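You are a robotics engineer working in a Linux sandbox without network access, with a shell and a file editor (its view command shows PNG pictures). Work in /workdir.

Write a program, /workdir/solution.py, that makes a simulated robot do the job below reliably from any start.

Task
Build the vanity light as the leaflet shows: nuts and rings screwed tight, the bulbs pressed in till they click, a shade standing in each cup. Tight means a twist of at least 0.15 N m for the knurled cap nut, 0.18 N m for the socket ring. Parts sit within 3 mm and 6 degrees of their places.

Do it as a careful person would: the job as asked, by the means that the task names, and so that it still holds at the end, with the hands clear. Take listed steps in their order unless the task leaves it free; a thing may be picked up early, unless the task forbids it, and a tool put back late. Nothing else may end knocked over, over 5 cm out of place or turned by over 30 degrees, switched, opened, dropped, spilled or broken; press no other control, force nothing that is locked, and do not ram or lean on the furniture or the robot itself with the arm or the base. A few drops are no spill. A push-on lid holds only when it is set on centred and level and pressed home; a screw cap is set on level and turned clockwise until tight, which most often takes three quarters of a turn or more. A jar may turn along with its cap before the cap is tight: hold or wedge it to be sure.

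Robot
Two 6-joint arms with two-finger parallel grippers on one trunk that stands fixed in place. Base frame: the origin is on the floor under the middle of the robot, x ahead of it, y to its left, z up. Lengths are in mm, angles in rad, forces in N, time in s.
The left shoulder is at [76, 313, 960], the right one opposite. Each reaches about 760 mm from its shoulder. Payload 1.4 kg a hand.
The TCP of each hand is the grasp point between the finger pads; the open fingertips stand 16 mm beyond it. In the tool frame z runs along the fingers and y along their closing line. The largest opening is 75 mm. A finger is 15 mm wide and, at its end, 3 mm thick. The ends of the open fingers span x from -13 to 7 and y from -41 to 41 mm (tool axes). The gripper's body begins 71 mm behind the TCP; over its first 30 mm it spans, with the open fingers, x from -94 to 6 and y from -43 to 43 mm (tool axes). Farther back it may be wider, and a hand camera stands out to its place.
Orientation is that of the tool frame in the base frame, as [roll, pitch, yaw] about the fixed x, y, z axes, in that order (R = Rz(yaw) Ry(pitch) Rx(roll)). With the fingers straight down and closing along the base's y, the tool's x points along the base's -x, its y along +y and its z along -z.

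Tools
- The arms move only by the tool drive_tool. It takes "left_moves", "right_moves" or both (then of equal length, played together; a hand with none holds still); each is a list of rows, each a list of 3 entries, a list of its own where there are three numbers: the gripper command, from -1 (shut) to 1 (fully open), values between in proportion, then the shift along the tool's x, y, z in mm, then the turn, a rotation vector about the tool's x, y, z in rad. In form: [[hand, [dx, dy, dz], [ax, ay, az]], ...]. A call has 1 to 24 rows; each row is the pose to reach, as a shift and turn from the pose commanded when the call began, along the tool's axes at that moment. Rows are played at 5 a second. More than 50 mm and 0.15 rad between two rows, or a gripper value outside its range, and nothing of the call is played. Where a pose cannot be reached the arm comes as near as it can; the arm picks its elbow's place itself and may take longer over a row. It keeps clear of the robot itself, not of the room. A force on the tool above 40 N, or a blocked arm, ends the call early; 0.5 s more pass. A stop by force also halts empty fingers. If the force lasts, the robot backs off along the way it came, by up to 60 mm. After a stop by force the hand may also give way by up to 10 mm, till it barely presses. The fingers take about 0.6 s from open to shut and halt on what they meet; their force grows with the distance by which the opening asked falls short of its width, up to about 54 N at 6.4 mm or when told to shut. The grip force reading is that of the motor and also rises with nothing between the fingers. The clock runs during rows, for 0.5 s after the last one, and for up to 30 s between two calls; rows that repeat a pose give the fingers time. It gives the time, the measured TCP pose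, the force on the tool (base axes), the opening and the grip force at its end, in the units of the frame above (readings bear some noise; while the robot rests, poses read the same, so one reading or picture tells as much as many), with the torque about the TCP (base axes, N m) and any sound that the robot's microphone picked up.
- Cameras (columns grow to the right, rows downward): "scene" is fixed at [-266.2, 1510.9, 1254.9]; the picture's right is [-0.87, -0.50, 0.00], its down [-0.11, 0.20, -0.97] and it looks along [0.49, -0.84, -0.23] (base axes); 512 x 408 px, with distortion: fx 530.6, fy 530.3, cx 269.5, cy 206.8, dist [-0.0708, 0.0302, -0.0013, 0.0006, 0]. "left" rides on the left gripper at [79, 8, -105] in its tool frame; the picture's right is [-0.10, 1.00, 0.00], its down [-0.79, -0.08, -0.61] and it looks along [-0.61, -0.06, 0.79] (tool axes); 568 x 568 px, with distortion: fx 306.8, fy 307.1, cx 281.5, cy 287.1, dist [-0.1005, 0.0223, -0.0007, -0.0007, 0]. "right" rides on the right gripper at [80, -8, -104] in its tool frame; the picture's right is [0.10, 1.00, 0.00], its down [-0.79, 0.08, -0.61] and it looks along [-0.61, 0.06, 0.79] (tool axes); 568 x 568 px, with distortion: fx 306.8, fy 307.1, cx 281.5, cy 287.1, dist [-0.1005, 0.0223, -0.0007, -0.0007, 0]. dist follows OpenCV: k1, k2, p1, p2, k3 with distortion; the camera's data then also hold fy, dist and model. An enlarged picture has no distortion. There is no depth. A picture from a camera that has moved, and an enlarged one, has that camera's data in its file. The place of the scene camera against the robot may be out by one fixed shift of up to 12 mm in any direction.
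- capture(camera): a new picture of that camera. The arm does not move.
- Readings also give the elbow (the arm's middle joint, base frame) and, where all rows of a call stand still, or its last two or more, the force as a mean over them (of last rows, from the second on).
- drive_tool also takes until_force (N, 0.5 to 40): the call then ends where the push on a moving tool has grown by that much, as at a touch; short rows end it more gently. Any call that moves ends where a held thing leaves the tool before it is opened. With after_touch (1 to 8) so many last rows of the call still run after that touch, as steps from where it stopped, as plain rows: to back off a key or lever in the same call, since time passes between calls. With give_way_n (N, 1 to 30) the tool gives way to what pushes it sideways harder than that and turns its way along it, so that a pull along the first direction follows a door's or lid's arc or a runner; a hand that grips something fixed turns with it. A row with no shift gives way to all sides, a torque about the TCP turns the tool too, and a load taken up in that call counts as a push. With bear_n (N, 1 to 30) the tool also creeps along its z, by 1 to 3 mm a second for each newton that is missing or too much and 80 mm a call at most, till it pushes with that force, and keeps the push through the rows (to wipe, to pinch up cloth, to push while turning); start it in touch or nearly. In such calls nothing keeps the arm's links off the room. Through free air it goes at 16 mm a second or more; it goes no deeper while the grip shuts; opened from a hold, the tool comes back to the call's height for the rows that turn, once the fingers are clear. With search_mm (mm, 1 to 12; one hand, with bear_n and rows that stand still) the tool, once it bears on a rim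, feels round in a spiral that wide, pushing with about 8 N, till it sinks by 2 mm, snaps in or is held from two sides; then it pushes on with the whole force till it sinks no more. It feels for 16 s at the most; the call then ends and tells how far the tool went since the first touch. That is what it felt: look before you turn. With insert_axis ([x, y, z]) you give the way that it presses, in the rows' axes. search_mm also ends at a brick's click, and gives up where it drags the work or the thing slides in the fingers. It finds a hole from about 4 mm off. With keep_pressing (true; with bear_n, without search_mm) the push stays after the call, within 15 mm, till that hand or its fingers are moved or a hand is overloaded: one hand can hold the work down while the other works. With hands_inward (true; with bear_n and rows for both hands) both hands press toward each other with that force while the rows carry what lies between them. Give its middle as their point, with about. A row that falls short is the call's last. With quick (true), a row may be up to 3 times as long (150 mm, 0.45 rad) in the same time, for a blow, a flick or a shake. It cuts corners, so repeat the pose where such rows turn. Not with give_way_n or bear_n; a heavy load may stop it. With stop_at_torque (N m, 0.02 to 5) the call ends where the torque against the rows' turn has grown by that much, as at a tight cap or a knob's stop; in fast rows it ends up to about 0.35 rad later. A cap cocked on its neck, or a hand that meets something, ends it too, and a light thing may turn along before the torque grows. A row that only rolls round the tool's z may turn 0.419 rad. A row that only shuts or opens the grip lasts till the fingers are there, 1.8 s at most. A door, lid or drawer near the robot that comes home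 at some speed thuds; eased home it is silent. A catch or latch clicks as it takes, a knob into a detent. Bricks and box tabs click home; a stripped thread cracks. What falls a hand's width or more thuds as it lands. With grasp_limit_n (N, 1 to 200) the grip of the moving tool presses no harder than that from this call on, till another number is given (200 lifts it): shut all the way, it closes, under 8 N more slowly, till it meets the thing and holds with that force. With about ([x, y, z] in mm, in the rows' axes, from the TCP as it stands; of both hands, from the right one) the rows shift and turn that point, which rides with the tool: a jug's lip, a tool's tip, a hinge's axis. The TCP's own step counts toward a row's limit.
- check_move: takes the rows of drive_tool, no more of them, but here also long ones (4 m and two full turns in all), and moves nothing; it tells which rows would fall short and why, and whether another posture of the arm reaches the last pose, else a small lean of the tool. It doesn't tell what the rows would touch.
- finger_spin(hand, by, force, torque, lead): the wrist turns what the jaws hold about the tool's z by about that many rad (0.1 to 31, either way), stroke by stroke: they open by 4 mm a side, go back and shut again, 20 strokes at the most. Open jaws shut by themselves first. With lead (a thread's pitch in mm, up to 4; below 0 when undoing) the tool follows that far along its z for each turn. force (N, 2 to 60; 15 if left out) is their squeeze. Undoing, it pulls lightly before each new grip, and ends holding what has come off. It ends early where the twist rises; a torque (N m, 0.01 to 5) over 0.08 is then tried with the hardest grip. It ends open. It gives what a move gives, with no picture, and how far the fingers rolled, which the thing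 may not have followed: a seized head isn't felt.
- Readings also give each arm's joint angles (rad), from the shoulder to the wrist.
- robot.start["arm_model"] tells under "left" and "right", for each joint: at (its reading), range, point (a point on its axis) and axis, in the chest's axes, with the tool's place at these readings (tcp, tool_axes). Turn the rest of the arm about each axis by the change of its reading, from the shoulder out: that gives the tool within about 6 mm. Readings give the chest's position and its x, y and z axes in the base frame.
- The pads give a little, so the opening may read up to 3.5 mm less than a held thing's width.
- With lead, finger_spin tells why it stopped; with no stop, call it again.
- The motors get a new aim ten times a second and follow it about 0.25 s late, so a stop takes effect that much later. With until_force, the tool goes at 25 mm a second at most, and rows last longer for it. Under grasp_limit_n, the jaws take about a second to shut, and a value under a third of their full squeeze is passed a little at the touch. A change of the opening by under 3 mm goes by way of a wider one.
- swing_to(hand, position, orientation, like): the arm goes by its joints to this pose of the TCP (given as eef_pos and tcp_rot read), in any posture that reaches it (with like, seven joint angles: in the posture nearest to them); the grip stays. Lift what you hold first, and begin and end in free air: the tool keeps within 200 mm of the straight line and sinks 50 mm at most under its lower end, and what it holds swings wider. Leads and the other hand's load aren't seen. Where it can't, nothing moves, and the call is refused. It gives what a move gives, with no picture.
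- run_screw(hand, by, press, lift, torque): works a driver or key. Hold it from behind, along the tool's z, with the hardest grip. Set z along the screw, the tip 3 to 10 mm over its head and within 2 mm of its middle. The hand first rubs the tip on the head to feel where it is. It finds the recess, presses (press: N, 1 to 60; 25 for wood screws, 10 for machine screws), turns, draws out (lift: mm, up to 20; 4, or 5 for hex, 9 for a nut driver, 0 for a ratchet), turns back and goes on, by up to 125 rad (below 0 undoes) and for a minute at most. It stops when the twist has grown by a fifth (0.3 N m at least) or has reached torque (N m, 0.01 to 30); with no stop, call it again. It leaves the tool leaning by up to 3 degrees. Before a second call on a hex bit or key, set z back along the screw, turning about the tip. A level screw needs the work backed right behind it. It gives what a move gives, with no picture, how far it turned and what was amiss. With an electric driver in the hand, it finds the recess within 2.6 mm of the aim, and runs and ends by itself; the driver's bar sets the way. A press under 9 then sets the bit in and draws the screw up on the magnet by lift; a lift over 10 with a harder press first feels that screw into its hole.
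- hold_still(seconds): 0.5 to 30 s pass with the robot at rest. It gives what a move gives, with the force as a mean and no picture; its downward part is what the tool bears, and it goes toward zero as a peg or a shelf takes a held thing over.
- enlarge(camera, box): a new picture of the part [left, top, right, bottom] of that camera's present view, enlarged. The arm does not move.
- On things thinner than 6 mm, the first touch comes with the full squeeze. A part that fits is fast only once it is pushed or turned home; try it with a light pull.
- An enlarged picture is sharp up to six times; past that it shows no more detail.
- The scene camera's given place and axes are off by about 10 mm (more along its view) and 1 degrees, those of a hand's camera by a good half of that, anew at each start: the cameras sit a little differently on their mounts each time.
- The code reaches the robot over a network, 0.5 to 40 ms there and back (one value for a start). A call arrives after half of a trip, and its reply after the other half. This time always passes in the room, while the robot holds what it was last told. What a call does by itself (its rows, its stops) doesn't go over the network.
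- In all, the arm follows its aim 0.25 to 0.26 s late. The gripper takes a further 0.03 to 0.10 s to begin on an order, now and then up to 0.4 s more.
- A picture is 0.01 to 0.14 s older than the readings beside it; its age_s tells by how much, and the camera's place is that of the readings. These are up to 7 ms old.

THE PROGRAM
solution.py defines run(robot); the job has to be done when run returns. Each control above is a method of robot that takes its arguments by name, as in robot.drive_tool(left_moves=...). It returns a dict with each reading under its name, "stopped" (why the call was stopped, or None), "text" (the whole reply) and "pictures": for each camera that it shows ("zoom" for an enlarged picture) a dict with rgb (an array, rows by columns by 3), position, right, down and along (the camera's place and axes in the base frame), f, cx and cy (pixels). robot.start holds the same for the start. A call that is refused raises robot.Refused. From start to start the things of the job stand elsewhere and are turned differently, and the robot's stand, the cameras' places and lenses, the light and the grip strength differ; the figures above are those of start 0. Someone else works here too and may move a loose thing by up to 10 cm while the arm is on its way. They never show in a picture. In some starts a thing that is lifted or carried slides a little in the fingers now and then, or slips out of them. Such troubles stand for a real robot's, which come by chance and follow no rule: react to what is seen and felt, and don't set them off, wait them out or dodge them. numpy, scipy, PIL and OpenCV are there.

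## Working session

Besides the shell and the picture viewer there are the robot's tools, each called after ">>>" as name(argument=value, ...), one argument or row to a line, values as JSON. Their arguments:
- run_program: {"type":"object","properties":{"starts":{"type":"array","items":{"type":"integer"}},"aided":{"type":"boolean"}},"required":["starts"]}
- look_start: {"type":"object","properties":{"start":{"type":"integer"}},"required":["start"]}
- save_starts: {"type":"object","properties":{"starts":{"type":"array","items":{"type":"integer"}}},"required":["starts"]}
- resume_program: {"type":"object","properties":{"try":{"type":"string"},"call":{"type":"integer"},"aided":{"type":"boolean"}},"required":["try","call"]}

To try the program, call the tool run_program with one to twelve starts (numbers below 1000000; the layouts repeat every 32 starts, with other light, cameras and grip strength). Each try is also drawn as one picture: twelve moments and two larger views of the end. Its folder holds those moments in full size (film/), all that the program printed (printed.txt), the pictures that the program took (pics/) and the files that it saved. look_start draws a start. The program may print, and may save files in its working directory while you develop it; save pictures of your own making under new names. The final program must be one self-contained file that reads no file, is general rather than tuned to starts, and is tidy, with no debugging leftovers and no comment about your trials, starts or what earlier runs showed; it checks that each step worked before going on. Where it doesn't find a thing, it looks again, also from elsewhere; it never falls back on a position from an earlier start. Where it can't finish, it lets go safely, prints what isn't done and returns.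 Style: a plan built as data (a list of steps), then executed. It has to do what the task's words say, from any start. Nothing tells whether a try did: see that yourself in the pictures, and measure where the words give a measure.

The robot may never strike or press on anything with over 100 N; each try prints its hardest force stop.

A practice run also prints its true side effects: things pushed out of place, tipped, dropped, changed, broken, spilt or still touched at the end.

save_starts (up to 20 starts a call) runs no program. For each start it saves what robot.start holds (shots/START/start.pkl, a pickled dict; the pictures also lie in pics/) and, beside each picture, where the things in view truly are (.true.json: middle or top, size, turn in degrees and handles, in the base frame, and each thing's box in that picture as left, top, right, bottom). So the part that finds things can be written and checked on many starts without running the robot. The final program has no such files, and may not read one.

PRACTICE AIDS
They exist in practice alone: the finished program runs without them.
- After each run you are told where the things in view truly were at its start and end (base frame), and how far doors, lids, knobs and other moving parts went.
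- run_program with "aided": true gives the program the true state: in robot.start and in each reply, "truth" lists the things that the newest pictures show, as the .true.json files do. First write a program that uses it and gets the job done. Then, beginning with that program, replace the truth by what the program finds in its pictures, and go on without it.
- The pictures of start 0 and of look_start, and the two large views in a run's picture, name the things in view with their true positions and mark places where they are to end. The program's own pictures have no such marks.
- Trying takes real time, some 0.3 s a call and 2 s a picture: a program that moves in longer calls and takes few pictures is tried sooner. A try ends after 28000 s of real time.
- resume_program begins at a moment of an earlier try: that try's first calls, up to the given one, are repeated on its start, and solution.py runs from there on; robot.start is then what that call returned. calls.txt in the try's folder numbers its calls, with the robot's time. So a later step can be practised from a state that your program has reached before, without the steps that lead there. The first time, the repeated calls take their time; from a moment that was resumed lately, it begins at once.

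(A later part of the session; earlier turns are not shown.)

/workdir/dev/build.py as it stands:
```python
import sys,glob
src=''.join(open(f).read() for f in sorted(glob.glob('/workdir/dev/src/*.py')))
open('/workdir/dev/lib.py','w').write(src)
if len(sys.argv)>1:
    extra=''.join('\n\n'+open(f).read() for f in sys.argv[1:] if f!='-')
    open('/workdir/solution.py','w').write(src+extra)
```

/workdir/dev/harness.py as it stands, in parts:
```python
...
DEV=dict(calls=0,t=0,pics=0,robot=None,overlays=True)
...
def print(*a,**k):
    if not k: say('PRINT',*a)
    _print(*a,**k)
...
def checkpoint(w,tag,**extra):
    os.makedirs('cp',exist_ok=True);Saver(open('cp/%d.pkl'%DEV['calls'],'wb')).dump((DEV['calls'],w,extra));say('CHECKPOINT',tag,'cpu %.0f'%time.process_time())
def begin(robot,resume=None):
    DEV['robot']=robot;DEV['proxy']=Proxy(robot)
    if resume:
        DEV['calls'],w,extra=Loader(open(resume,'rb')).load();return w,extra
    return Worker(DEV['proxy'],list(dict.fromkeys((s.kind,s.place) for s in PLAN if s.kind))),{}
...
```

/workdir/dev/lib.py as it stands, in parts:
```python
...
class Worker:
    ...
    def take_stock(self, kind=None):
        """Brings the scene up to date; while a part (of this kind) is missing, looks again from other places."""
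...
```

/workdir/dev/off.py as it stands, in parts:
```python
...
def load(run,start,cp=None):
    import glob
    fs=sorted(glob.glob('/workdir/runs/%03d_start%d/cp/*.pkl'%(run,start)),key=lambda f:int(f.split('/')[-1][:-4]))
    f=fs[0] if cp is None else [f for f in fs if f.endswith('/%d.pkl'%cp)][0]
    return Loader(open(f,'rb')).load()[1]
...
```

```bash
cd /workdir/dev; cat > x21.py <<'EOF'
@guarded
def run(robot):
    w,_=begin(robot)
    w.take_stock();checkpoint(w,'stock');print('END',DEV['calls'])
EOF
python3 build.py harness.py x21.py; cd ../runs/048_start21; ls pics | tail -3; cat pics/$(ls pics | grep json | tail -1) | head -c 600; echo; awk '$1>=850 && $1<=1010{printf "%s:%s:%s ",$1,$2,substr($4,1,3)}' calls.txt; cat ../../dev/ov.py
```

```text
995_left.png
997_left.json
997_left.png
{"position": [372.6, 151.1, 1022.5], "right": [0.677, 0.7359, 0.0138], "down": [0.3994, -0.383, 0.8329], "along": [0.6182, -0.5584, -0.5532], "f": 306.8, "cx": 281.5, "cy": 287.1, "fy": 307.1, "dist": [-0.1005, 0.0223, -0.0007, -0.0007, 0], "model": "radial", "age_s": 0.02}
850:1911.4:dri 851:1911.4:cap 852:1914.5:dri 853:1914.6:cap 854:1918.5:dri 855:1918.5:cap 856:1922.2:dri 857:1922.2:cap 858:1926.5:dri 859:1926.5:cap 860:1929.0:dri 861:1929.0:cap 862:1931.7:dri 863:1931.7:cap 864:1936.6:dri 865:1936.6:cap 866:1939.1:dri 867:1939.1:cap 868:1960.5:dri 869:1960.5:cap 870:1960.7:enl 871:1964.5:dri 872:1964.5:cap 873:1964.6:enl 874:1967.2:dri 875:1967.2:cap 876:1967.3:enl 877:1970.4:dri 878:2004.5:dri 879:2004.6:cap 880:2007.9:dri 881:2007.9:cap 882:2011.2:dri 883:2011.2:cap 884:2012.7:dri 885:2012.7:cap 886:2017.3:dri 887:2017.3:cap 888:2022.4:dri 889:2022.5:cap 890:2025.1:dri 891:2025.2:cap 892:2030.4:dri 893:2030.5:cap 894:2035.4:dri 895:2035.4:cap 896:2038.5:dri 897:2041.3:dri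 898:2041.4:cap 899:2045.4:dri 900:2045.4:cap 901:2049.3:dri 902:2049.3:cap 903:2051.2:dri 904:2051.2:cap 905:2054.1:dri 906:2054.1:cap 907:2057.1:dri 908:2057.1:cap 909:2059.8:dri 910:2059.8:cap 911:2064.9:dri 912:2064.9:cap 913:2069.6:dri 914:2069.7:cap 915:2101.2:dri 916:2105.6:dri 917:2105.6:cap 918:2108.3:dri 919:2108.4:cap 920:2112.1:dri 921:2112.2:cap 922:2115.1:dri 923:2115.1:cap 924:2119.4:dri 925:2119.4:cap 926:2122.7:dri 927:2122.8:cap 928:2124.9:dri 929:2124.9:cap 930:2128.8:dri 931:2128.8:cap 932:2131.5:dri 933:2131.5:cap 934:2135.3:dri 935:2138.1:dri 936:2138.2:cap 937:2141.1:dri 938:2141.1:cap 939:2145.0:dri 940:2145.0:cap 941:2148.3:dri 942:2148.3:cap 943:2152.3:dri 944:2152.3:cap 945:2154.8:dri 946:2154.8:cap 947:2156.9:dri 948:2157.0:cap 949:2160.5:dri 950:2160.5:cap 951:2162.8:dri 952:2162.8:cap 953:2194.9:dri 954:2195.0:cap 955:2195.1:enl 956:2200.1:dri 957:2200.2:cap 958:2200.3:enl 959:2203.5:dri 960:2203.6:cap 961:2203.7:enl 962:2210.1:dri 963:2213.6:dri 964:2213.6:cap 965:2216.7:dri 966:2216.8:cap 967:2221.5:dri 968:2221.5:cap 969:2223.6:dri 970:2223.7:cap 971:2227.6:dri 972:2227.6:cap 973:2231.3:dri 974:2231.3:cap 975:2233.4:dri 976:2233.4:cap 977:2237.9:dri 978:2238.0:cap 979:2241.5:dri 980:2241.5:cap 981:2245.5:dri 982:2248.9:dri 983:2248.9:cap 984:2252.6:dri 985:2252.7:cap 986:2258.2:dri 987:2258.2:cap 988:2260.7:dri 989:2260.8:cap 990:2263.5:dri 991:2263.5:cap 992:2266.2:dri 993:2266.2:cap 994:2268.3:dri 995:2268.3:cap 996:2272.6:dri 997:2272.7:cap 998:2276.0:dri 999:2276.1:cap 1000:2308.8:dri 1001:2308.8:cap 1002:2309.0:enl 1003:2314.0:dri 1004:2314.1:cap 1005:2314.2:enl 1006:2317.4:dri 1007:2317.4:cap 1008:2317.5:enl 1009:2324.1:dri 1010:2328.9:dri import sys,glob,cv2,numpy as np
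# usage: ov.py run:call,call ... [cols=N] [size=N]
ims=[];cols=3;size=400
for a in sys.argv[1:]:
    if a.startswith('cols='): cols=int(a[5:]);continue
    if a.startswith('size='): size=int(a[5:]);continue
    run,calls=a.split(':');d=glob.glob(f'/workdir/runs/{run.split("/")[0].zfill(3)}_start{run.split("/")[1]}')[0]
    for c in calls.split(','):
        f=glob.glob(f'{d}/ov/{int(c):04d}*.jpg')
        if not f: print('no',a,c);continue
        ims.append((cv2.imread(f[0]),run+':'+c))
M=np.zeros((-(-len(ims)//cols)*size,cols*size,3),np.uint8)
for k,(im,t) in enumerate(ims):
    s=size/max(im.shape[:2]);im=cv2.resize(im,None,fx=s,fy=s,interpolation=cv2.INTER_AREA)[:size,:size];cv2.putText(im,t,(4,14),0,.5,(255,0,255),1)
    r,c=divmod(k,cols);M[r*size:r*size+im.shape[0],c*size:c*size+im.shape[1]]=im
cv2.imwrite('/workdir/view/m.png',M)
```

>>> run_program(
  starts=[25,21,23],
  aided=true,
)

```text
start 25: the program ran to its end; ended at 59 s after 40 calls; force stops 0; side effects: none; picture: runs/049_start25/film.png
truly, at the start (base frame, mm): cover bar middle [362.0, -34.0, 744.0], turned -89.0 degrees; stem sleeve middle [503.0, 304.0, 750.0], turned 120.0 degrees; shade cup middle [354.0, 262.0, 748.0], turned 3.0 degrees; opal shade middle [480.0, -167.0, 782.0], turned 87.0 degrees; stem sleeve middle [530.0, 32.0, 750.0], turned 47.0 degrees; shade cup middle [421.0, 186.0, 748.0], turned 98.0 degrees; opal shade middle [504.0, -90.0, 782.0], turned 4.0 degrees; stem sleeve middle [579.0, 325.0, 750.0], turned 180.0 degrees; shade cup middle [516.0, 199.0, 748.0], turned 137.0 degrees; knurled cap nut middle [418.0, 283.0, 749.0], turned 30.0 degrees; knurled cap nut middle [432.0, -98.0, 749.0], turned -83.0 degrees; socket ring middle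 [362.0, -275.0, 753.0], turned 136.0 degrees; capsule bulb middle [548.0, 97.0, 766.0], turned -36.0 degrees; socket ring middle [434.0, 94.0, 753.0], turned -40.0 degrees; capsule bulb middle [537.0, -185.0, 766.0], turned 139.0 degrees; socket ring middle [785.0, -235.0, 753.0], turned -123.0 degrees
truly, at the end (base frame, mm): cover bar middle [362.0, -34.0, 744.0], turned -89.0 degrees; stem sleeve middle [503.0, 304.0, 750.0], turned 120.0 degrees; shade cup middle [354.0, 262.0, 748.0], turned 3.0 degrees; opal shade middle [480.0, -167.0, 782.0], turned 87.0 degrees; stem sleeve middle [530.0, 32.0, 750.0], turned 47.0 degrees; shade cup middle [421.0, 186.0, 748.0], turned 98.0 degrees; opal shade middle [504.0, -90.0, 782.0], turned 4.0 degrees; stem sleeve middle [579.0, 325.0, 750.0], turned 180.0 degrees; shade cup middle [516.0, 199.0, 748.0], turned 137.0 degrees; opal shade middle [551.0, -270.0, 782.0], turned -47.0 degrees; knurled cap nut middle [418.0, 283.0, 749.0], turned 30.0 degrees; knurled cap nut middle [432.0, -98.0, 749.0], turned -83.0 degrees; socket ring middle [362.0, -275.0, 753.0], turned 136.0 degrees; capsule bulb middle [548.0, 97.0, 766.0], turned -36.0 degrees; socket ring middle [434.0, 94.0, 753.0], turned -40.0 degrees; capsule bulb middle [537.0, -185.0, 766.0], turned 139.0 degrees
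END 40

start 21: the program ran to its end; ended at 73 s after 44 calls; force stops 0; side effects: none; picture: runs/049_start21/film.png
truly, at the start (base frame, mm): cover bar middle [278.0, -130.0, 744.0], turned -90.0 degrees; stem sleeve middle [248.0, 172.0, 750.0], turned 158.0 degrees; shade cup middle [328.0, 115.0, 748.0], turned -63.0 degrees; opal shade middle [339.0, -418.0, 782.0], turned -98.0 degrees; stem sleeve middle [353.0, 39.0, 750.0], turned -116.0 degrees; shade cup middle [432.0, 117.0, 748.0], turned -15.0 degrees; opal shade middle [490.0, -448.0, 782.0], turned 97.0 degrees; stem sleeve middle [557.0, 204.0, 750.0], turned 90.0 degrees; shade cup middle [571.0, 137.0, 748.0], turned -111.0 degrees; opal shade middle [567.0, -436.0, 782.0], turned -56.0 degrees; knurled cap nut middle [350.0, -234.0, 749.0], turned -147.0 degrees; knurled cap nut middle [528.0, -323.0, 749.0], turned 125.0 degrees; socket ring middle [383.0, -315.0, 753.0], turned 130.0 degrees; capsule bulb middle [606.0, -371.0, 766.0], turned -156.0 degrees; socket ring middle [344.0, -129.0, 753.0], turned -21.0 degrees; capsule bulb middle [423.0, -418.0, 766.0], turned -145.0 degrees
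truly, at the end (base frame, mm): cover bar middle [278.0, -130.0, 744.0], turned -90.0 degrees; shade cup middle [328.0, 115.0, 748.0], turned -63.0 degrees; opal shade middle [339.0, -418.0, 782.0], turned -98.0 degrees; stem sleeve middle [353.0, 39.0, 750.0], turned -116.0 degrees; shade cup middle [432.0, 117.0, 748.0], turned -15.0 degrees; opal shade middle [490.0, -448.0, 782.0], turned 97.0 degrees; stem sleeve middle [557.0, 204.0, 750.0], turned 90.0 degrees; shade cup middle [571.0, 137.0, 748.0], turned -111.0 degrees; opal shade middle [567.0, -436.0, 782.0], turned -56.0 degrees; knurled cap nut middle [350.0, -234.0, 749.0], turned -147.0 degrees; knurled cap nut middle [528.0, -323.0, 749.0], turned 125.0 degrees; socket ring middle [383.0, -315.0, 753.0], turned 130.0 degrees; capsule bulb middle [606.0, -371.0, 766.0], turned -156.0 degrees; socket ring middle [344.0, -129.0, 753.0], turned -21.0 degrees; capsule bulb middle [423.0, -418.0, 766.0], turned -145.0 degrees; socket ring middle [261.0, -392.0, 753.0], turned -95.0 degrees
END 44

start 23: the program ran to its end; ended at 115 s after 58 calls; force stops 0; side effects: none; picture: runs/049_start23/film.png
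truly, at the start (base frame, mm): cover bar middle [328.0, -80.0, 744.0], turned -90.0 degrees; stem sleeve middle [396.0, -121.0, 750.0], turned 32.0 degrees; shade cup middle [359.0, 169.0, 748.0], turned -103.0 degrees; opal shade middle [350.0, -322.0, 782.0], turned 179.0 degrees; stem sleeve middle [484.0, -63.0, 750.0], turned 86.0 degrees; shade cup middle [537.0, 165.0, 748.0], turned -139.0 degrees; opal shade middle [452.0, -309.0, 782.0], turned -175.0 degrees; stem sleeve middle [389.0, 25.0, 750.0], turned -101.0 degrees; shade cup middle [657.0, 198.0, 748.0], turned -18.0 degrees; opal shade middle [612.0, -329.0, 782.0], turned 116.0 degrees; knurled cap nut middle [466.0, 114.0, 749.0], turned -99.0 degrees; knurled cap nut middle [458.0, 31.0, 749.0], turned -131.0 degrees; socket ring middle [537.0, -286.0, 753.0], turned -56.0 degrees; capsule bulb middle [393.0, -221.0, 766.0], turned -138.0 degrees; socket ring middle [376.0, -392.0, 753.0], turned 135.0 degrees; capsule bulb middle [477.0, -155.0, 748.0], turned -171.0 degrees
truly, at the end (base frame, mm): cover bar middle [328.0, -80.0, 744.0], turned -90.0 degrees; stem sleeve middle [396.0, -121.0, 750.0], turned 32.0 degrees; shade cup middle [359.0, 169.0, 748.0], turned -103.0 degrees; opal shade middle [350.0, -322.0, 782.0], turned 179.0 degrees; stem sleeve middle [484.0, -63.0, 750.0], turned 86.0 degrees; shade cup middle [537.0, 165.0, 748.0], turned -139.0 degrees; opal shade middle [452.0, -309.0, 782.0], turned -175.0 degrees; stem sleeve middle [389.0, 25.0, 750.0], turned -101.0 degrees; shade cup middle [657.0, 198.0, 748.0], turned -18.0 degrees; opal shade middle [612.0, -329.0, 782.0], turned 116.0 degrees; knurled cap nut middle [466.0, 114.0, 749.0], turned -99.0 degrees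; knurled cap nut middle [458.0, 31.0, 749.0], turned -131.0 degrees; socket ring middle [537.0, -286.0, 753.0], turned -56.0 degrees; capsule bulb middle [393.0, -221.0, 766.0], turned -138.0 degrees; socket ring middle [376.0, -392.0, 753.0], turned 135.0 degrees; capsule bulb middle [477.0, -155.0, 748.0], turned -171.0 degrees
END 58
```

```bash
cd /workdir/runs/048_start21; awk '$1>=790 && $1<=835{printf "%s:%s:%s ",$1,$2,substr($4,1,3)}' calls.txt; echo; for i in $(seq 795 835); do for f in pics/${i}_*.json; do [ -f $f ] && python3 -c "
import json;d=json.load(open('$f'));print('$f'[5:-5],d['position'],end='; ')"; done; done
```

```text
790:1774.4:swi 791:1775.6:dri 792:1778.1:dri 793:1782.5:dri 794:1782.5:cap 795:1785.2:dri 796:1785.3:cap 797:1789.0:dri 798:1789.0:cap 799:1792.0:dri 800:1792.0:cap 801:1796.3:dri 802:1796.4:cap 803:1799.7:dri 804:1799.7:cap 805:1801.8:dri 806:1801.8:cap 807:1805.8:dri 808:1805.8:cap 809:1808.4:dri 810:1808.4:cap 811:1812.2:dri 812:1815.0:dri 813:1815.0:cap 814:1817.9:dri 815:1818.0:cap 816:1821.8:dri 817:1821.9:cap 818:1825.0:dri 819:1825.0:cap 820:1828.9:dri 821:1828.9:cap 822:1831.4:dri 823:1831.4:cap 824:1834.6:dri 825:1834.7:cap 826:1838.2:dri 827:1838.2:cap 828:1840.5:dri 829:1840.5:cap 830:1872.9:dri 831:1877.1:dri 832:1877.1:cap 833:1879.8:dri 834:1879.9:cap 835:1883.8:dri 
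797_zoom [374.5, -386.3, 887.3]; 799_right [370.8, -181.5, 995.9]; 800_zoom [370.8, -181.5, 995.9]; 803_zoom [367.7, -183.4, 916.4]; 807_zoom [368.2, -181.2, 908.9]; 810_right [369.3, -181.2, 995.7]; 811_zoom [369.3, -181.2, 995.7]; 813_right [432.9, -419.5, 911.7]; 815_zoom [433.5, -417.2, 866.1]; 817_zoom [434.7, -417.8, 831.6]; 823_zoom [433.7, -417.4, 865.4]; 825_right [373.9, -94.5, 973.2]; 826_zoom [374.1, -94.4, 972.8]; 829_zoom [374.0, -98.5, 892.7]; 833_zoom [374.3, -98.1, 886.8]; 
```

```bash
cd /workdir/runs/048_start21; awk '$1>=755 && $1<=793{printf "%s:%s:%s ",$1,$2,substr($4,1,3)}' calls.txt; echo; python3 - <<'EOF'
import json,glob
for i in range(835,885):
    for f in glob.glob(f'pics/{i}_*.json'): print(f[5:-5],[round(x) for x in json.load(open(f))['position']],end='; ')
EOF
```

```text
755:1721.2:dri 756:1721.2:enl 757:1723.2:dri 758:1723.2:enl 759:1724.6:dri 760:1725.6:dri 761:1727.5:dri 762:1729.3:dri 763:1729.3:enl 764:1734.0:dri 765:1734.0:cap 766:1734.2:enl 767:1736.6:dri 768:1738.6:dri 769:1738.6:enl 770:1742.3:dri 771:1747.6:dri 772:1750.6:dri 773:1750.6:enl 774:1751.9:dri 775:1754.5:dri 776:1754.5:cap 777:1754.7:enl 778:1760.5:dri 779:1760.5:cap 780:1762.0:dri 781:1762.1:enl 782:1764.1:dri 783:1764.1:enl 784:1765.5:dri 785:1767.4:dri 786:1769.2:dri 787:1769.2:enl 788:1772.9:dri 789:1773.7:swi 790:1774.4:swi 791:1775.6:dri 792:1778.1:dri 793:1782.5:dri 
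836_right [376, -99, 974]; 837_zoom [376, -99, 974]; 839_right [332, -294, 952]; 841_zoom [331, -295, 904]; 843_zoom [333, -296, 869]; 847_zoom [332, -294, 905]; 854_left [201, 27, 1075]; 856_left [383, 104, 1031]; 858_left [257, -70, 1010]; 860_left [287, 15, 966]; 862_left [198, -134, 1043]; 864_left [257, 95, 1053]; 866_left [346, 124, 1024]; 868_left [369, 286, 1042]; 870_left [371, 150, 1022]; 873_right [233, -234, 1105]; 876_right [401, -328, 1053]; 878_right [304, -173, 1024]; 880_right [340, -240, 957]; 882_right [251, -132, 1048]; 884_right [258, -368, 1057]; 
```

```bash
cd /workdir/dev; cat off.py; cat src/e_arm.py
```

```text
import sys;sys.path.insert(0,'/workdir')
import importlib.util,os
src=open('/workdir/dev/lib.py').read()+open('/workdir/dev/harness.py').read()
exec(compile(src,'libh','exec'))
print=_print
DEV['proxy']=None
def load(run,start,cp=None):
    import glob
    fs=sorted(glob.glob('/workdir/runs/%03d_start%d/cp/*.pkl'%(run,start)),key=lambda f:int(f.split('/')[-1][:-4]))
    f=fs[0] if cp is None else [f for f in fs if f.endswith('/%d.pkl'%cp)][0]
    return Loader(open(f,'rb')).load()[1]
def loadsv(run,start,n,slack=0.8):
    scene,snaps,what=Loader(open('/workdir/runs/%03d_start%d/sv/%d.pkl'%(run,start,n),'rb')).load()
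    sv=Survey(scene,slack);sv.snapshots=[Snapshot(*x) for x in snaps];return sv,what
def shots(sv,find=None,size=330):
    ims=[]
    for view,fb,hands in sv.snapshots:
        im=view.rgb.copy();cam=sv.scene.base.pose()@fb
        if find is not None:
            o=view.outline(SHAPES[find.kind],inverse(cam)@find.where,hands+sv.scene.blockers(cam,find.where[:3,3],40))
            for p in o.pixels: cv2.circle(im,tuple(np.int32(p*16)),20,(0,255,0),-1,cv2.LINE_AA,4)
        ims.append(cv2.resize(im,(size,size),interpolation=cv2.INTER_AREA))
    return ims
def sheet(ims,cols=3):
    ims=ims+[0*ims[0]]*(-len(ims)%cols)
    cv2.imwrite('/workdir/view/m.png',np.vstack([np.hstack(ims[i:i+cols]) for i in range(0,len(ims),cols)])[...,::-1])


# --------------------------------------------------------------------------
# One arm: where it truly is, and how to move it in spite of its friction
# --------------------------------------------------------------------------

OFFSET_SPREAD = np.array([0.015, 0.015, 0.015, 0.045, 0.045, 0.045])
SAG = np.array([1, 1, 0.7, 8.5, 12, 4]) / 1000  # rad per N m, beyond what the motors read
SAG_SPREAD = np.array([0.5, 0.5, 0.8, 3, 5, 7]) / 1000
WOBBLE_SPREAD = np.array([0.0011, 0.0013, 0.0016, 0.002, 0.002, 0.002])  # play and reading noise
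FRICTION_LAG = np.array([4.5, 24, 16, 15, 11, 11]) / 1000  # how far a moving joint trails its aim
RESTING_LAG = np.array([0, -3, -3, 0, 0, 0]) / 1000
STIFFNESS = np.array([80, 80, 80, 10, 10, 10])  # N m per rad
SHOULDER = np.array([0, 1, 0, 0, 0, 0]) * 0.1
SMOOTH_JOINTS = np.array([1, 0, 0, 1, 1, 1]) * 0.1  # the shoulder and the elbow stick and then jump
FOLDING = np.array([0, -0.5, 1, -0.5, 0, 0])  # draws the hand straight in
WEIGHTS = {'bar': 1.8, 'shade': 0.8}
ROW_SHIFT, ROW_TURN, ROW_CREEP, ROWS_PER_CALL = 48.0, 0.145, 0.011, 24


def spaced(waypoints, pace):
    """Joints along a path, one set a row, at most `pace` mm apart and slower at both ends."""
    waypoints = np.array(waypoints)
    fine = np.vstack([waypoints[:1]] + [np.linspace(a, b, 9)[1:] for a, b in zip(waypoints, waypoints[1:])])
    travel = np.r_[0, np.cumsum(row_sizes(fine) + 1e-9)]
    rows = int(travel[-1] / pace) + 2
    speed = np.minimum(1, np.minimum(np.arange(rows) + 1, rows - np.arange(rows)) / 2)
    marks = np.cumsum(speed) / speed.sum() * travel[-1]
    return np.array([np.interp(marks, travel, column) for column in fine.T]).T


def row_sizes(path):
    """The tool's steps along a path of joints; a turn counts like the shift that takes as long."""
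    tools = chain(path)[0]
    steps = inverse(tools[:-1]) @ tools[1:]
    turns = Rotation.from_matrix(steps[:, :3, :3]).magnitude()
    return np.maximum(length(steps[:, :3, 3]), turns * ROW_SHIFT / ROW_TURN)


class Arm:
    """`joints` are as read and `aim` as commanded; `pose` is the tool's believed true pose."""

    def __init__(self, robot, side, belief):
        self.robot, self.side, self.belief = robot, side, belief
        self.sign = 1 if side == 'left' else -1
        self.given_mount = pose((60, 300 * self.sign, 960))
        self.mount = Frame(belief, self.given_mount, (12, 7, 7, 0.01, 0.014, 0.003))
        self.block = belief.enrol(self, 18)
        self.errors = np.outer([0, 1, 0], SAG)  # offset, sag and wobble of each joint
        belief.renew(self.block, np.diag(np.r_[OFFSET_SPREAD, SAG_SPREAD, WOBBLE_SPREAD] ** 2))
        self.joints, self.opening = self.read_joints(robot.start), robot.start[side + '_grip_width']
        self.aim, self.grip = self.joints, FULL_OPENING
        self.held, self.partner, self.calibrated = None, None, False
        self.refused = np.zeros((0, 6))  # postures beyond which the robot would not go
        self.mishaps = np.zeros((0, 6))  # postures in which the present step went wrong
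        picture = robot.start['pictures'][side]
        axes = Rotation.from_matrix(np.c_[picture['right'], picture['down'], picture['along']]).as_matrix()
        lens = self.pose() @ inverse(self.given_pose(self.joints)) @ pose(picture['position'], axes)
        self.wide = View(picture, self)
        self.camera = Frame(belief, lens, (4, 4, 10, 0.006, 0.006, 0.006), self, lens)

    # Where the arm is

    def given_pose(self, joints):
        return self.given_mount @ chain(joints)[0]

    def stretch(self):
        """The motors make up for the wrist's offset by reaching out this share of a link, less so near full reach."""
        return 0.9 * self.errors[0, 3]

    def least_bend(self):
        return max(0.16, 2 * abs(self.stretch()) ** 0.5)

    def hidden_bend(self, joints):
        """How much straighter the elbow is than it reads; this can only change slowly."""
        bend = joints[..., 2] - STRAIGHT_ELBOW
        return (bend - np.sqrt(np.maximum(bend ** 2 - 4 * self.stretch(), 0))) / 2

    def limits(self):
        return JOINT_LOW + np.eye(6)[2] * self.least_bend(), JOINT_HIGH

    def true_joints(self, joints):
        offset, sag, wobble = self.errors
        bend = np.maximum(joints[..., 2:3] - STRAIGHT_ELBOW, 0.9 * self.least_bend())
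        return joints + offset + sag * gravity_torques(joints) + wobble + FOLDING * 2 * self.stretch() ** 2 / bend ** 3

    def pose(self, joints=None):
        return self.mount.pose() @ chain(self.true_joints(self.joints if joints is None else joints))[0]

    def solve(self, tool, least_bend=0.0):
        """The joint readings at which the tool truly has this pose."""
        joints = true = joints_for(inverse(self.mount.pose()) @ tool, least_bend)
        for _ in range(3):
            joints = joints + true - self.true_joints(joints)
        return joints

    def bulk(self, joints):
        """Centres and radii of a few large balls that hold the whole arm."""
        tool, points, _ = chain(self.true_joints(joints))
        centres = np.concatenate([LINK_BALLS[:, :6] @ points, carry(tool, BULKY_HAND[:, :3])], -2)
        return carry(self.mount.pose(), centres), np.r_[LINK_BALLS[:, 6], BULKY_HAND[:, 3]]

    def balls(self, joints, opening, load=None):
        """Centres and radii of many small balls that fill the arm and its load."""
        tool, points, _ = chain(self.true_joints(joints))
        load = np.zeros((0, 3)) if load is None else load
        hand = np.vstack([HAND_BALLS[:, :3] + np.outer(HAND_BALLS[:, 4], LEFT) * opening / 2, load])
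        centres = np.concatenate([LINK_BALLS[:, :6] @ points, carry(tool, hand)], -2)
        radii = np.r_[LINK_BALLS[:, 6], HAND_BALLS[:, 3] + SPARE_ROOM, np.zeros(len(load))]
        return carry(self.mount.pose(), centres), radii

    def twists(self, joints):
        return adjoint(self.mount.pose()) @ joint_twists(self.true_joints(joints))

    def trimmed(self, riding, wanted, tolerances, leeway):
        """Joints that bring a frame riding on the tool near a pose; each joint moves only by about its leeway."""
        joints = self.joints
        for _ in range(3):
            at = self.pose(joints) @ riding
            slopes = adjoint(pose(-at[:3, 3])) @ self.twists(joints) / np.c_[tolerances]
            gone = slopes @ (joints - self.joints) + difference(wanted, at) / tolerances
            slopes = slopes * leeway
            joints = self.joints + leeway * np.linalg.solve(slopes.T @ slopes + np.eye(6), slopes.T @ gone)
        return joints

    def sensitivity(self):
        result, twists = self.mount.sensitivity(), self.twists(self.joints)
        result[:, self.block] += np.hstack([twists, twists * gravity_torques(self.joints), twists])
        return result

    def absorb(self, step):
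        self.errors += step.reshape(3, 6)

    def read_joints(self, reply):
        """The joints that fit both the angle readings and the pose reading."""
        angles = np.array(reply[self.side + '_joint angles'])[[0, 1, 3, 4, 5, 6]]
        joints = (angles - np.array([0, 0, 1, 1, 1, 0]) * np.pi / 2) * [-self.sign, 1, 1, 1, self.sign, self.sign]
        axes = Rotation.from_euler('xyz', reply[self.side + '_tcp_rot']).as_matrix()
        tool, scale = chain(joints)[0], np.repeat([0.003, 1], 3)
        miss = twist_of(inverse(self.given_mount @ tool) @ pose(reply[self.side + '_eef_pos'], axes)) * scale
        slopes = scale[:, None] * (adjoint(inverse(tool)) @ joint_twists(joints))
        return joints + np.linalg.solve(slopes.T @ slopes + np.eye(6), slopes.T @ miss)

    def assume(self, joints, opening):
        """Takes the arm to be at these joints; the farther it went, the more its wobble changed."""
        moved = length(joints - self.joints)
        keep = np.exp(-moved / 0.3 - min(40 * moved, 0.16))
        self.belief.renew(slice(self.block.stop - 6, self.block.stop), np.diag(WOBBLE_SPREAD ** 2), keep)
        self.errors[2] *= keep
        self.joints, self.opening = joints, opening

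    def doubt(self):
        """Allows for the arm being farther from where it is believed than is usual."""
        wobble = slice(self.block.stop - 6, self.block.stop)
        self.belief.covariance[wobble, wobble] += np.diag(4 * WOBBLE_SPREAD) ** 2

    def note(self, reply):
        self.assume(self.read_joints(reply), reply[self.side + '_grip_width'])
        self.reply = reply

    # How it moves

    def rows(self, aims, grips):
        """The rows of drive_tool that lead from the present aim through these."""
        steps = [twist_of(step) for step in inverse(chain(self.aim)[0]) @ chain(aims)[0]]
        return [[2 * grip / FULL_OPENING - 1, step[:3].tolist(), step[3:].tolist()] for grip, step in zip(grips, steps)]

    def too_far(self, aims):
        """For each step from one of these aims to the next, whether it needs more than one row."""
        return (row_sizes(aims) > ROW_SHIFT) | (np.abs(np.diff(self.hidden_bend(aims))) > ROW_CREEP)

    def drive(self, aims, grips=None, **options):
        """Commands these joints and openings, a row each; by default the grip stays."""
        rows = np.c_[np.vstack([self.aim, aims]), np.r_[self.grip, [self.grip] * len(aims) if grips is None else grips]]
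        rows[:, 2] = np.maximum(rows[:, 2], STRAIGHT_ELBOW + self.least_bend() - 0.11)
        while (long := np.flatnonzero(self.too_far(rows[:, :6]))).size:
            rows = np.insert(rows, long + 1, (rows[long] + rows[long + 1]) / 2, 0)
        for some in np.array_split(rows[1:], (len(rows) - 2) // ROWS_PER_CALL + 1):
            reply = self.robot.drive_tool(**{self.side + '_moves': self.rows(some[:, :6], some[:, 6])}, **options)
            self.note(reply)
            self.partner.note(reply)
            self.aim, self.grip = some[-1, :6], some[-1, 6]
            if self.held:
                self.held.clicked |= any(sound in reply['text'] for sound in ('snap', 'click'))
                self.held.clicked &= 'heard: pop' not in reply['text']
            if 'out of reach' in reply['text']:
                self.refused = np.vstack([self.refused, self.joints])
            if reply['stopped'] or 'out of reach' in reply['text']:
                self.catch_up()
                self.partner.catch_up()
                if 'left the tool' in reply['text']:
                    raise Slip(f'the {self.side} hand lost its hold')
                raise Trouble(f'the {self.side} arm was stopped: {reply["stopped"] or "out of reach"}')

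    def catch_up(self):
        """Commands the arm to just where it is, as a stop leaves the commanded pose unknown."""
        self.aim = self.joints
        names = ('eef_pos', 'tcp_rot', 'joint angles')
        position, orientation, angles = (list(self.reply[f'{self.side}_{name}']) for name in names)
        with suppress(self.robot.Refused):
            self.note(self.robot.swing_to(hand=self.side, position=position, orientation=orientation, like=angles))

    def lead(self, joints, force):
        """How far the aim has to lie beyond these joints to bear the load and press with a force."""
        if not self.held:
            return RESTING_LAG
        slopes = self.slopes(self.held.anchor[:3, 3], joints)
        return RESTING_LAG + (force + WEIGHTS.get(self.held.kind, 0.2) * UP) @ slopes / 1000 / STIFFNESS

    def aims(self, path, force=0.0):
        """The aims that make the readings follow these joints: each moving joint is led by its friction lag."""
        at, way, aims = self.joints, np.zeros(6), []
        for joints in path:
            moving = np.abs(joints - at) > 0.0005
            way, at = np.where(moving, np.sign(joints - at), way), np.where(moving, joints, at)
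            aims.append(joints + way * FRICTION_LAG + self.lead(joints, force))
        return aims

    def follow(self, path, force=0.0, rest=1):
        aims = self.aims(path, force)
        self.drive(aims + aims[-1:] * rest)

    def go(self, waypoints, pace=36.0, **options):
        self.follow(spaced([self.joints] + list(waypoints), pace), **options)

    def glide(self, tool, pace=10.0, rest=2, **options):
        """Goes straight to a tool pose."""
        start = self.pose()
        step = twist_of(inverse(start) @ tool)
        self.go(self.solve(start @ twisted(np.outer(np.linspace(0, 1, 5)[1:], step))), pace, rest=rest, **options)

    def steady(self, joints):
        """Shakes the smooth joints free of their friction, ever less, so that they come to rest as asked."""
        joints = np.where(SMOOTH_JOINTS, joints, self.joints)
        fading = np.r_[np.linspace(2.0, 0.7, 14) * np.resize([1, 1, -1, -1], 14), 0]
        shake = np.outer(fading, FRICTION_LAG * (SMOOTH_JOINTS > 0))
        self.drive(joints + self.lead(joints, 0) + shake)

    def slopes(self, point, joints):
        """How a point that rides on the tool moves with each joint."""
        return (adjoint(pose(-carry(self.pose(joints), point))) @ self.twists(joints))[:3]

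    def shoulder_turn(self, depth, joints=None):
        """The change of the joints by which the shoulder alone lowers the tool."""
        return -depth / self.slopes(PINCH, self.joints if joints is None else joints)[2, 1] * (SHOULDER > 0)

    def before_sinking(self, tool, depth):
        joints = self.solve(tool)
        return self.pose(joints - self.shoulder_turn(depth, joints))

    def sink(self, depth):
        """Lowers the tool by the shoulder alone, and pushes on if friction holds it back."""
        goal = self.joints + self.shoulder_turn(depth)
        self.follow(np.linspace(self.joints, goal, 4)[1:])
        for _ in range(4):
            missing = ((self.pose() - self.pose(goal)) @ pose(PINCH))[2, 3]
            if missing < 1.5:
                return
            self.drive([self.aim + self.shoulder_turn(min(missing, 4))] * 2)

    def drag(self, start, way, distance, push):
        """Sets the carried part down at a posture and slides it along a level way, pushing lightly and shaking."""
        slopes = self.slopes(self.held.anchor[:3, 3], start)
        self.steady(start)
        landed = start + self.lead(start, 0) + FRICTION_LAG * (SHOULDER > 0)
        pushing = start + self.lead(start, -push * UP) + FRICTION_LAG * (SHOULDER > 0)
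        onward = np.linalg.pinv(slopes * [1, 1, 0, 1, 0, 0]) @ way
        sway = FRICTION_LAG * [1.6, 0, 0, 0, 1.6 * np.sign(slopes[:, 0] @ slopes[:, 4]), 1.3]
        shake = np.outer(np.resize([1, 1, -1, -1], 17), sway)
        sliding = pushing + np.outer(np.linspace(0, distance, 17), onward) + shake
        self.drive(np.vstack([np.linspace(self.aim, landed, 5)[1:], np.linspace(landed, pushing, 4)[1:], sliding]))

    def wriggle(self, joints, force=0.0):
        """Goes to a posture and pushes down, while the wrist shakes the carried part free of friction and ledges."""
        share = np.minimum(np.arange(1, 13) / 8, 1)
        lag = np.sign((joints - self.joints).round(3)) * FRICTION_LAG * (SMOOTH_JOINTS == 0)
        lag[1] = FRICTION_LAG[1] if force else lag[1]
        lead = self.lead(joints, -force * UP) + lag
        shake = np.outer([1.6, 1.6, -1.6, -1.6] * 2 + [1.2, -1.2, 0, 0], FRICTION_LAG * (SMOOTH_JOINTS > 0))
        leads = lead + np.outer(np.maximum(1 - 2 * share, 0), self.aim - self.joints - lead)
        self.drive(self.joints + np.outer(share, joints - self.joints) + leads + shake)

    def twist(self):
        """The torque that resists a clockwise turn, seen from above, with the joints' friction in it."""
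        return self.reply[self.side + '_wrist_torque'][2]

    def turn_shut(self, path, opening):
        """Shuts the fingers and follows a path; returns the twist at its end, endless if they slipped."""
        aims = [self.aim] + self.aims(spaced(path, 46))
        try:
            self.drive(aims + aims[-1:], [opening] * (len(aims) + 1), grasp_limit_n=200)
        except Slip:
            return np.inf
        return self.twist()

    def release(self, opening, path=()):
        """Stops pushing, opens the fingers and then follows a path."""
        for _ in range(3):
            aims = self.aims([self.joints, self.joints, *path])
            try:
                return self.drive(aims, [self.grip] + [min(opening, FULL_OPENING)] * (len(aims) - 1))
            except Slip:
                self.grip = min(opening, FULL_OPENING)

    def set_grip(self, opening, force=None):
        self.grip = float(np.clip(opening, 0, FULL_OPENING))
        self.drive([self.aim], **({'grasp_limit_n': force} if force else {}))

    # What it sees

    def picture(self):
        return View(self.robot.capture(camera=self.side)['pictures'][self.side], self)

    def close_up(self, point, span):
        """An enlarged picture of `span` mm around a point."""
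        seen, wide = carry(inverse(self.camera.pose()), point), self.wide
        half = np.clip(wide.focal[0] * span / 2 / length(seen), wide.size[0] / 12, wide.size[0] / 2 - 1)
        middle = np.clip(wide.project(seen), half, wide.size - half)
        box = np.r_[middle - half, middle + half].round().tolist()
        return View(self.robot.enlarge(camera=self.side, box=box)['pictures']['zoom'], self)
```

```bash
cd /workdir/runs/048_start21; python3 - <<'EOF'
import cv2,numpy as np
ims=[cv2.resize(cv2.imread(f'pics/{n}.png'),(400,400),interpolation=cv2.INTER_AREA) for n in ('839_right','841_zoom','843_zoom','847_zoom','817_zoom','823_zoom')]
cv2.imwrite('/workdir/view/m.png',np.vstack([np.hstack(ims[:3]),np.hstack(ims[3:])]))
EOF
```

```text
(no output)
```

View /workdir/view/m.png

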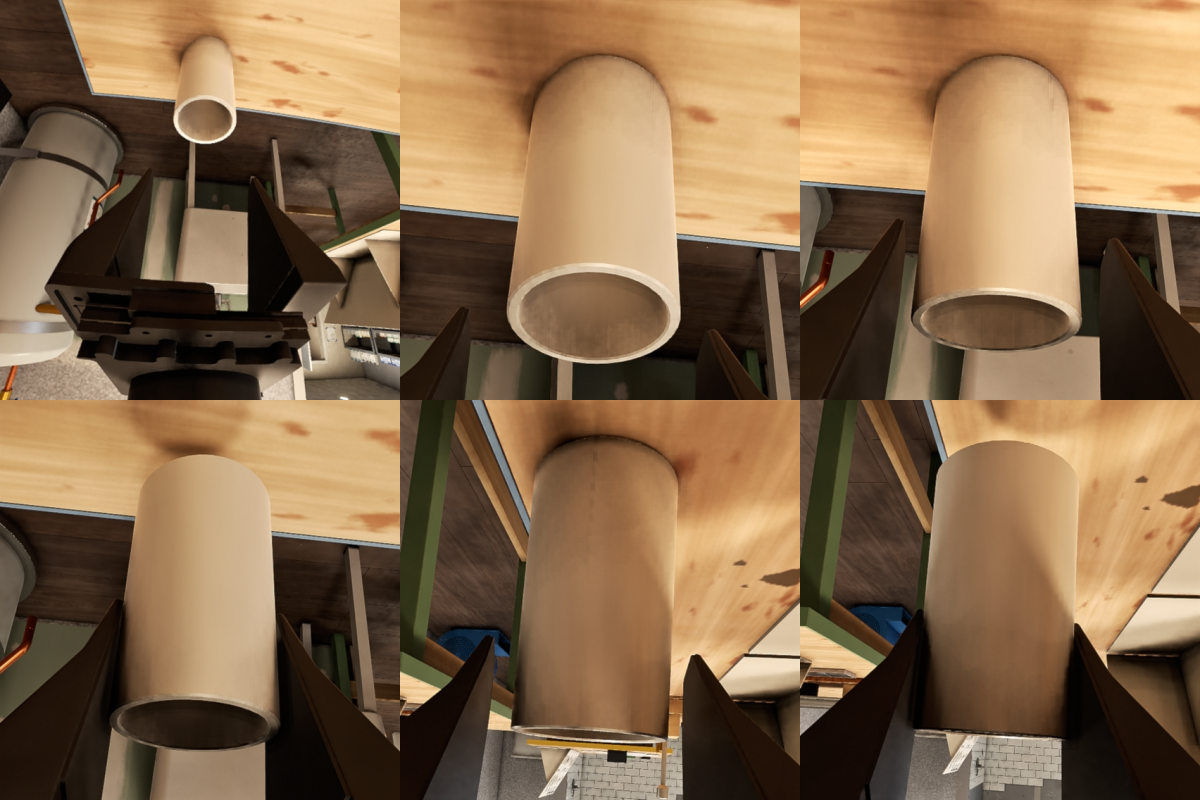

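```bash
cd /workdir/runs/048_start21; python3 - <<'EOF'
import cv2,numpy as np
ims=[cv2.resize(cv2.imread(f'pics/{n}.png'),(430,430),interpolation=cv2.INTER_AREA) for n in ('873_right','876_right','882_right','884_right','886_right')]+[cv2.resize(cv2.imread('film/09_1915s.png'),(430,430))]
cv2.imwrite('/workdir/view/m.png',np.vstack([np.hstack(ims[:3]),np.hstack(ims[3:])]))
EOF
cd ..; grep -aE "DROP shade|the shade.*lost its hold" */log.txt | cut -c1-130; echo; for f in $(grep -alE "lost its hold" 0[34]*/log.txt); do grep -a -B40 "PRINT.*lost its hold" $f | awk -v f=${f%/*} '/ grip [lr] /{g=$1;n=0} / mv /{n++} /TEXT.*left the tool/{t=$0;sub(/.*stopped in row/,"row",t);r=substr(t,1,7)} /PRINT.*lost its hold/{print f,$7,"mv-since-grip",n,r}'; done | awk '{print $2,$4,$5,$6}' | sort | uniq -c
```

```text
029_start0/log.txt: 878 2062.7 PRINT put on the shade at -110 mm: the left hand lost its hold
029_start13/log.txt: 938 2312.0 PRINT put on the shade at +110 mm: the right hand lost its hold
029_start3/log.txt:1031 2332.4 PRINT put on the shade at -110 mm: the left hand lost its hold
029_start3/log.txt:1112 2471.1 PRINT put on the shade at +110 mm: the right hand lost its hold
032_start1/log.txt: 925 1994.0 PRINT put on the shade at +0 mm: the left hand lost its hold
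041_start106/log.txt: 826 1828.5 PRINT put on the shade at +110 mm: the right hand lost its hold

      2 bar 0 row 5
      1 bar 0 row 6
      1 bar 1 row 13
      1 bar 1 row 4
      4 cup 0 row 6
      1 cup 1 row 7
      1 nut 0 row 6
      1 nut 1 row 6
      1 ring 1 row 7
      2 shade 0 row 6
      5 sleeve 0 row 6
```

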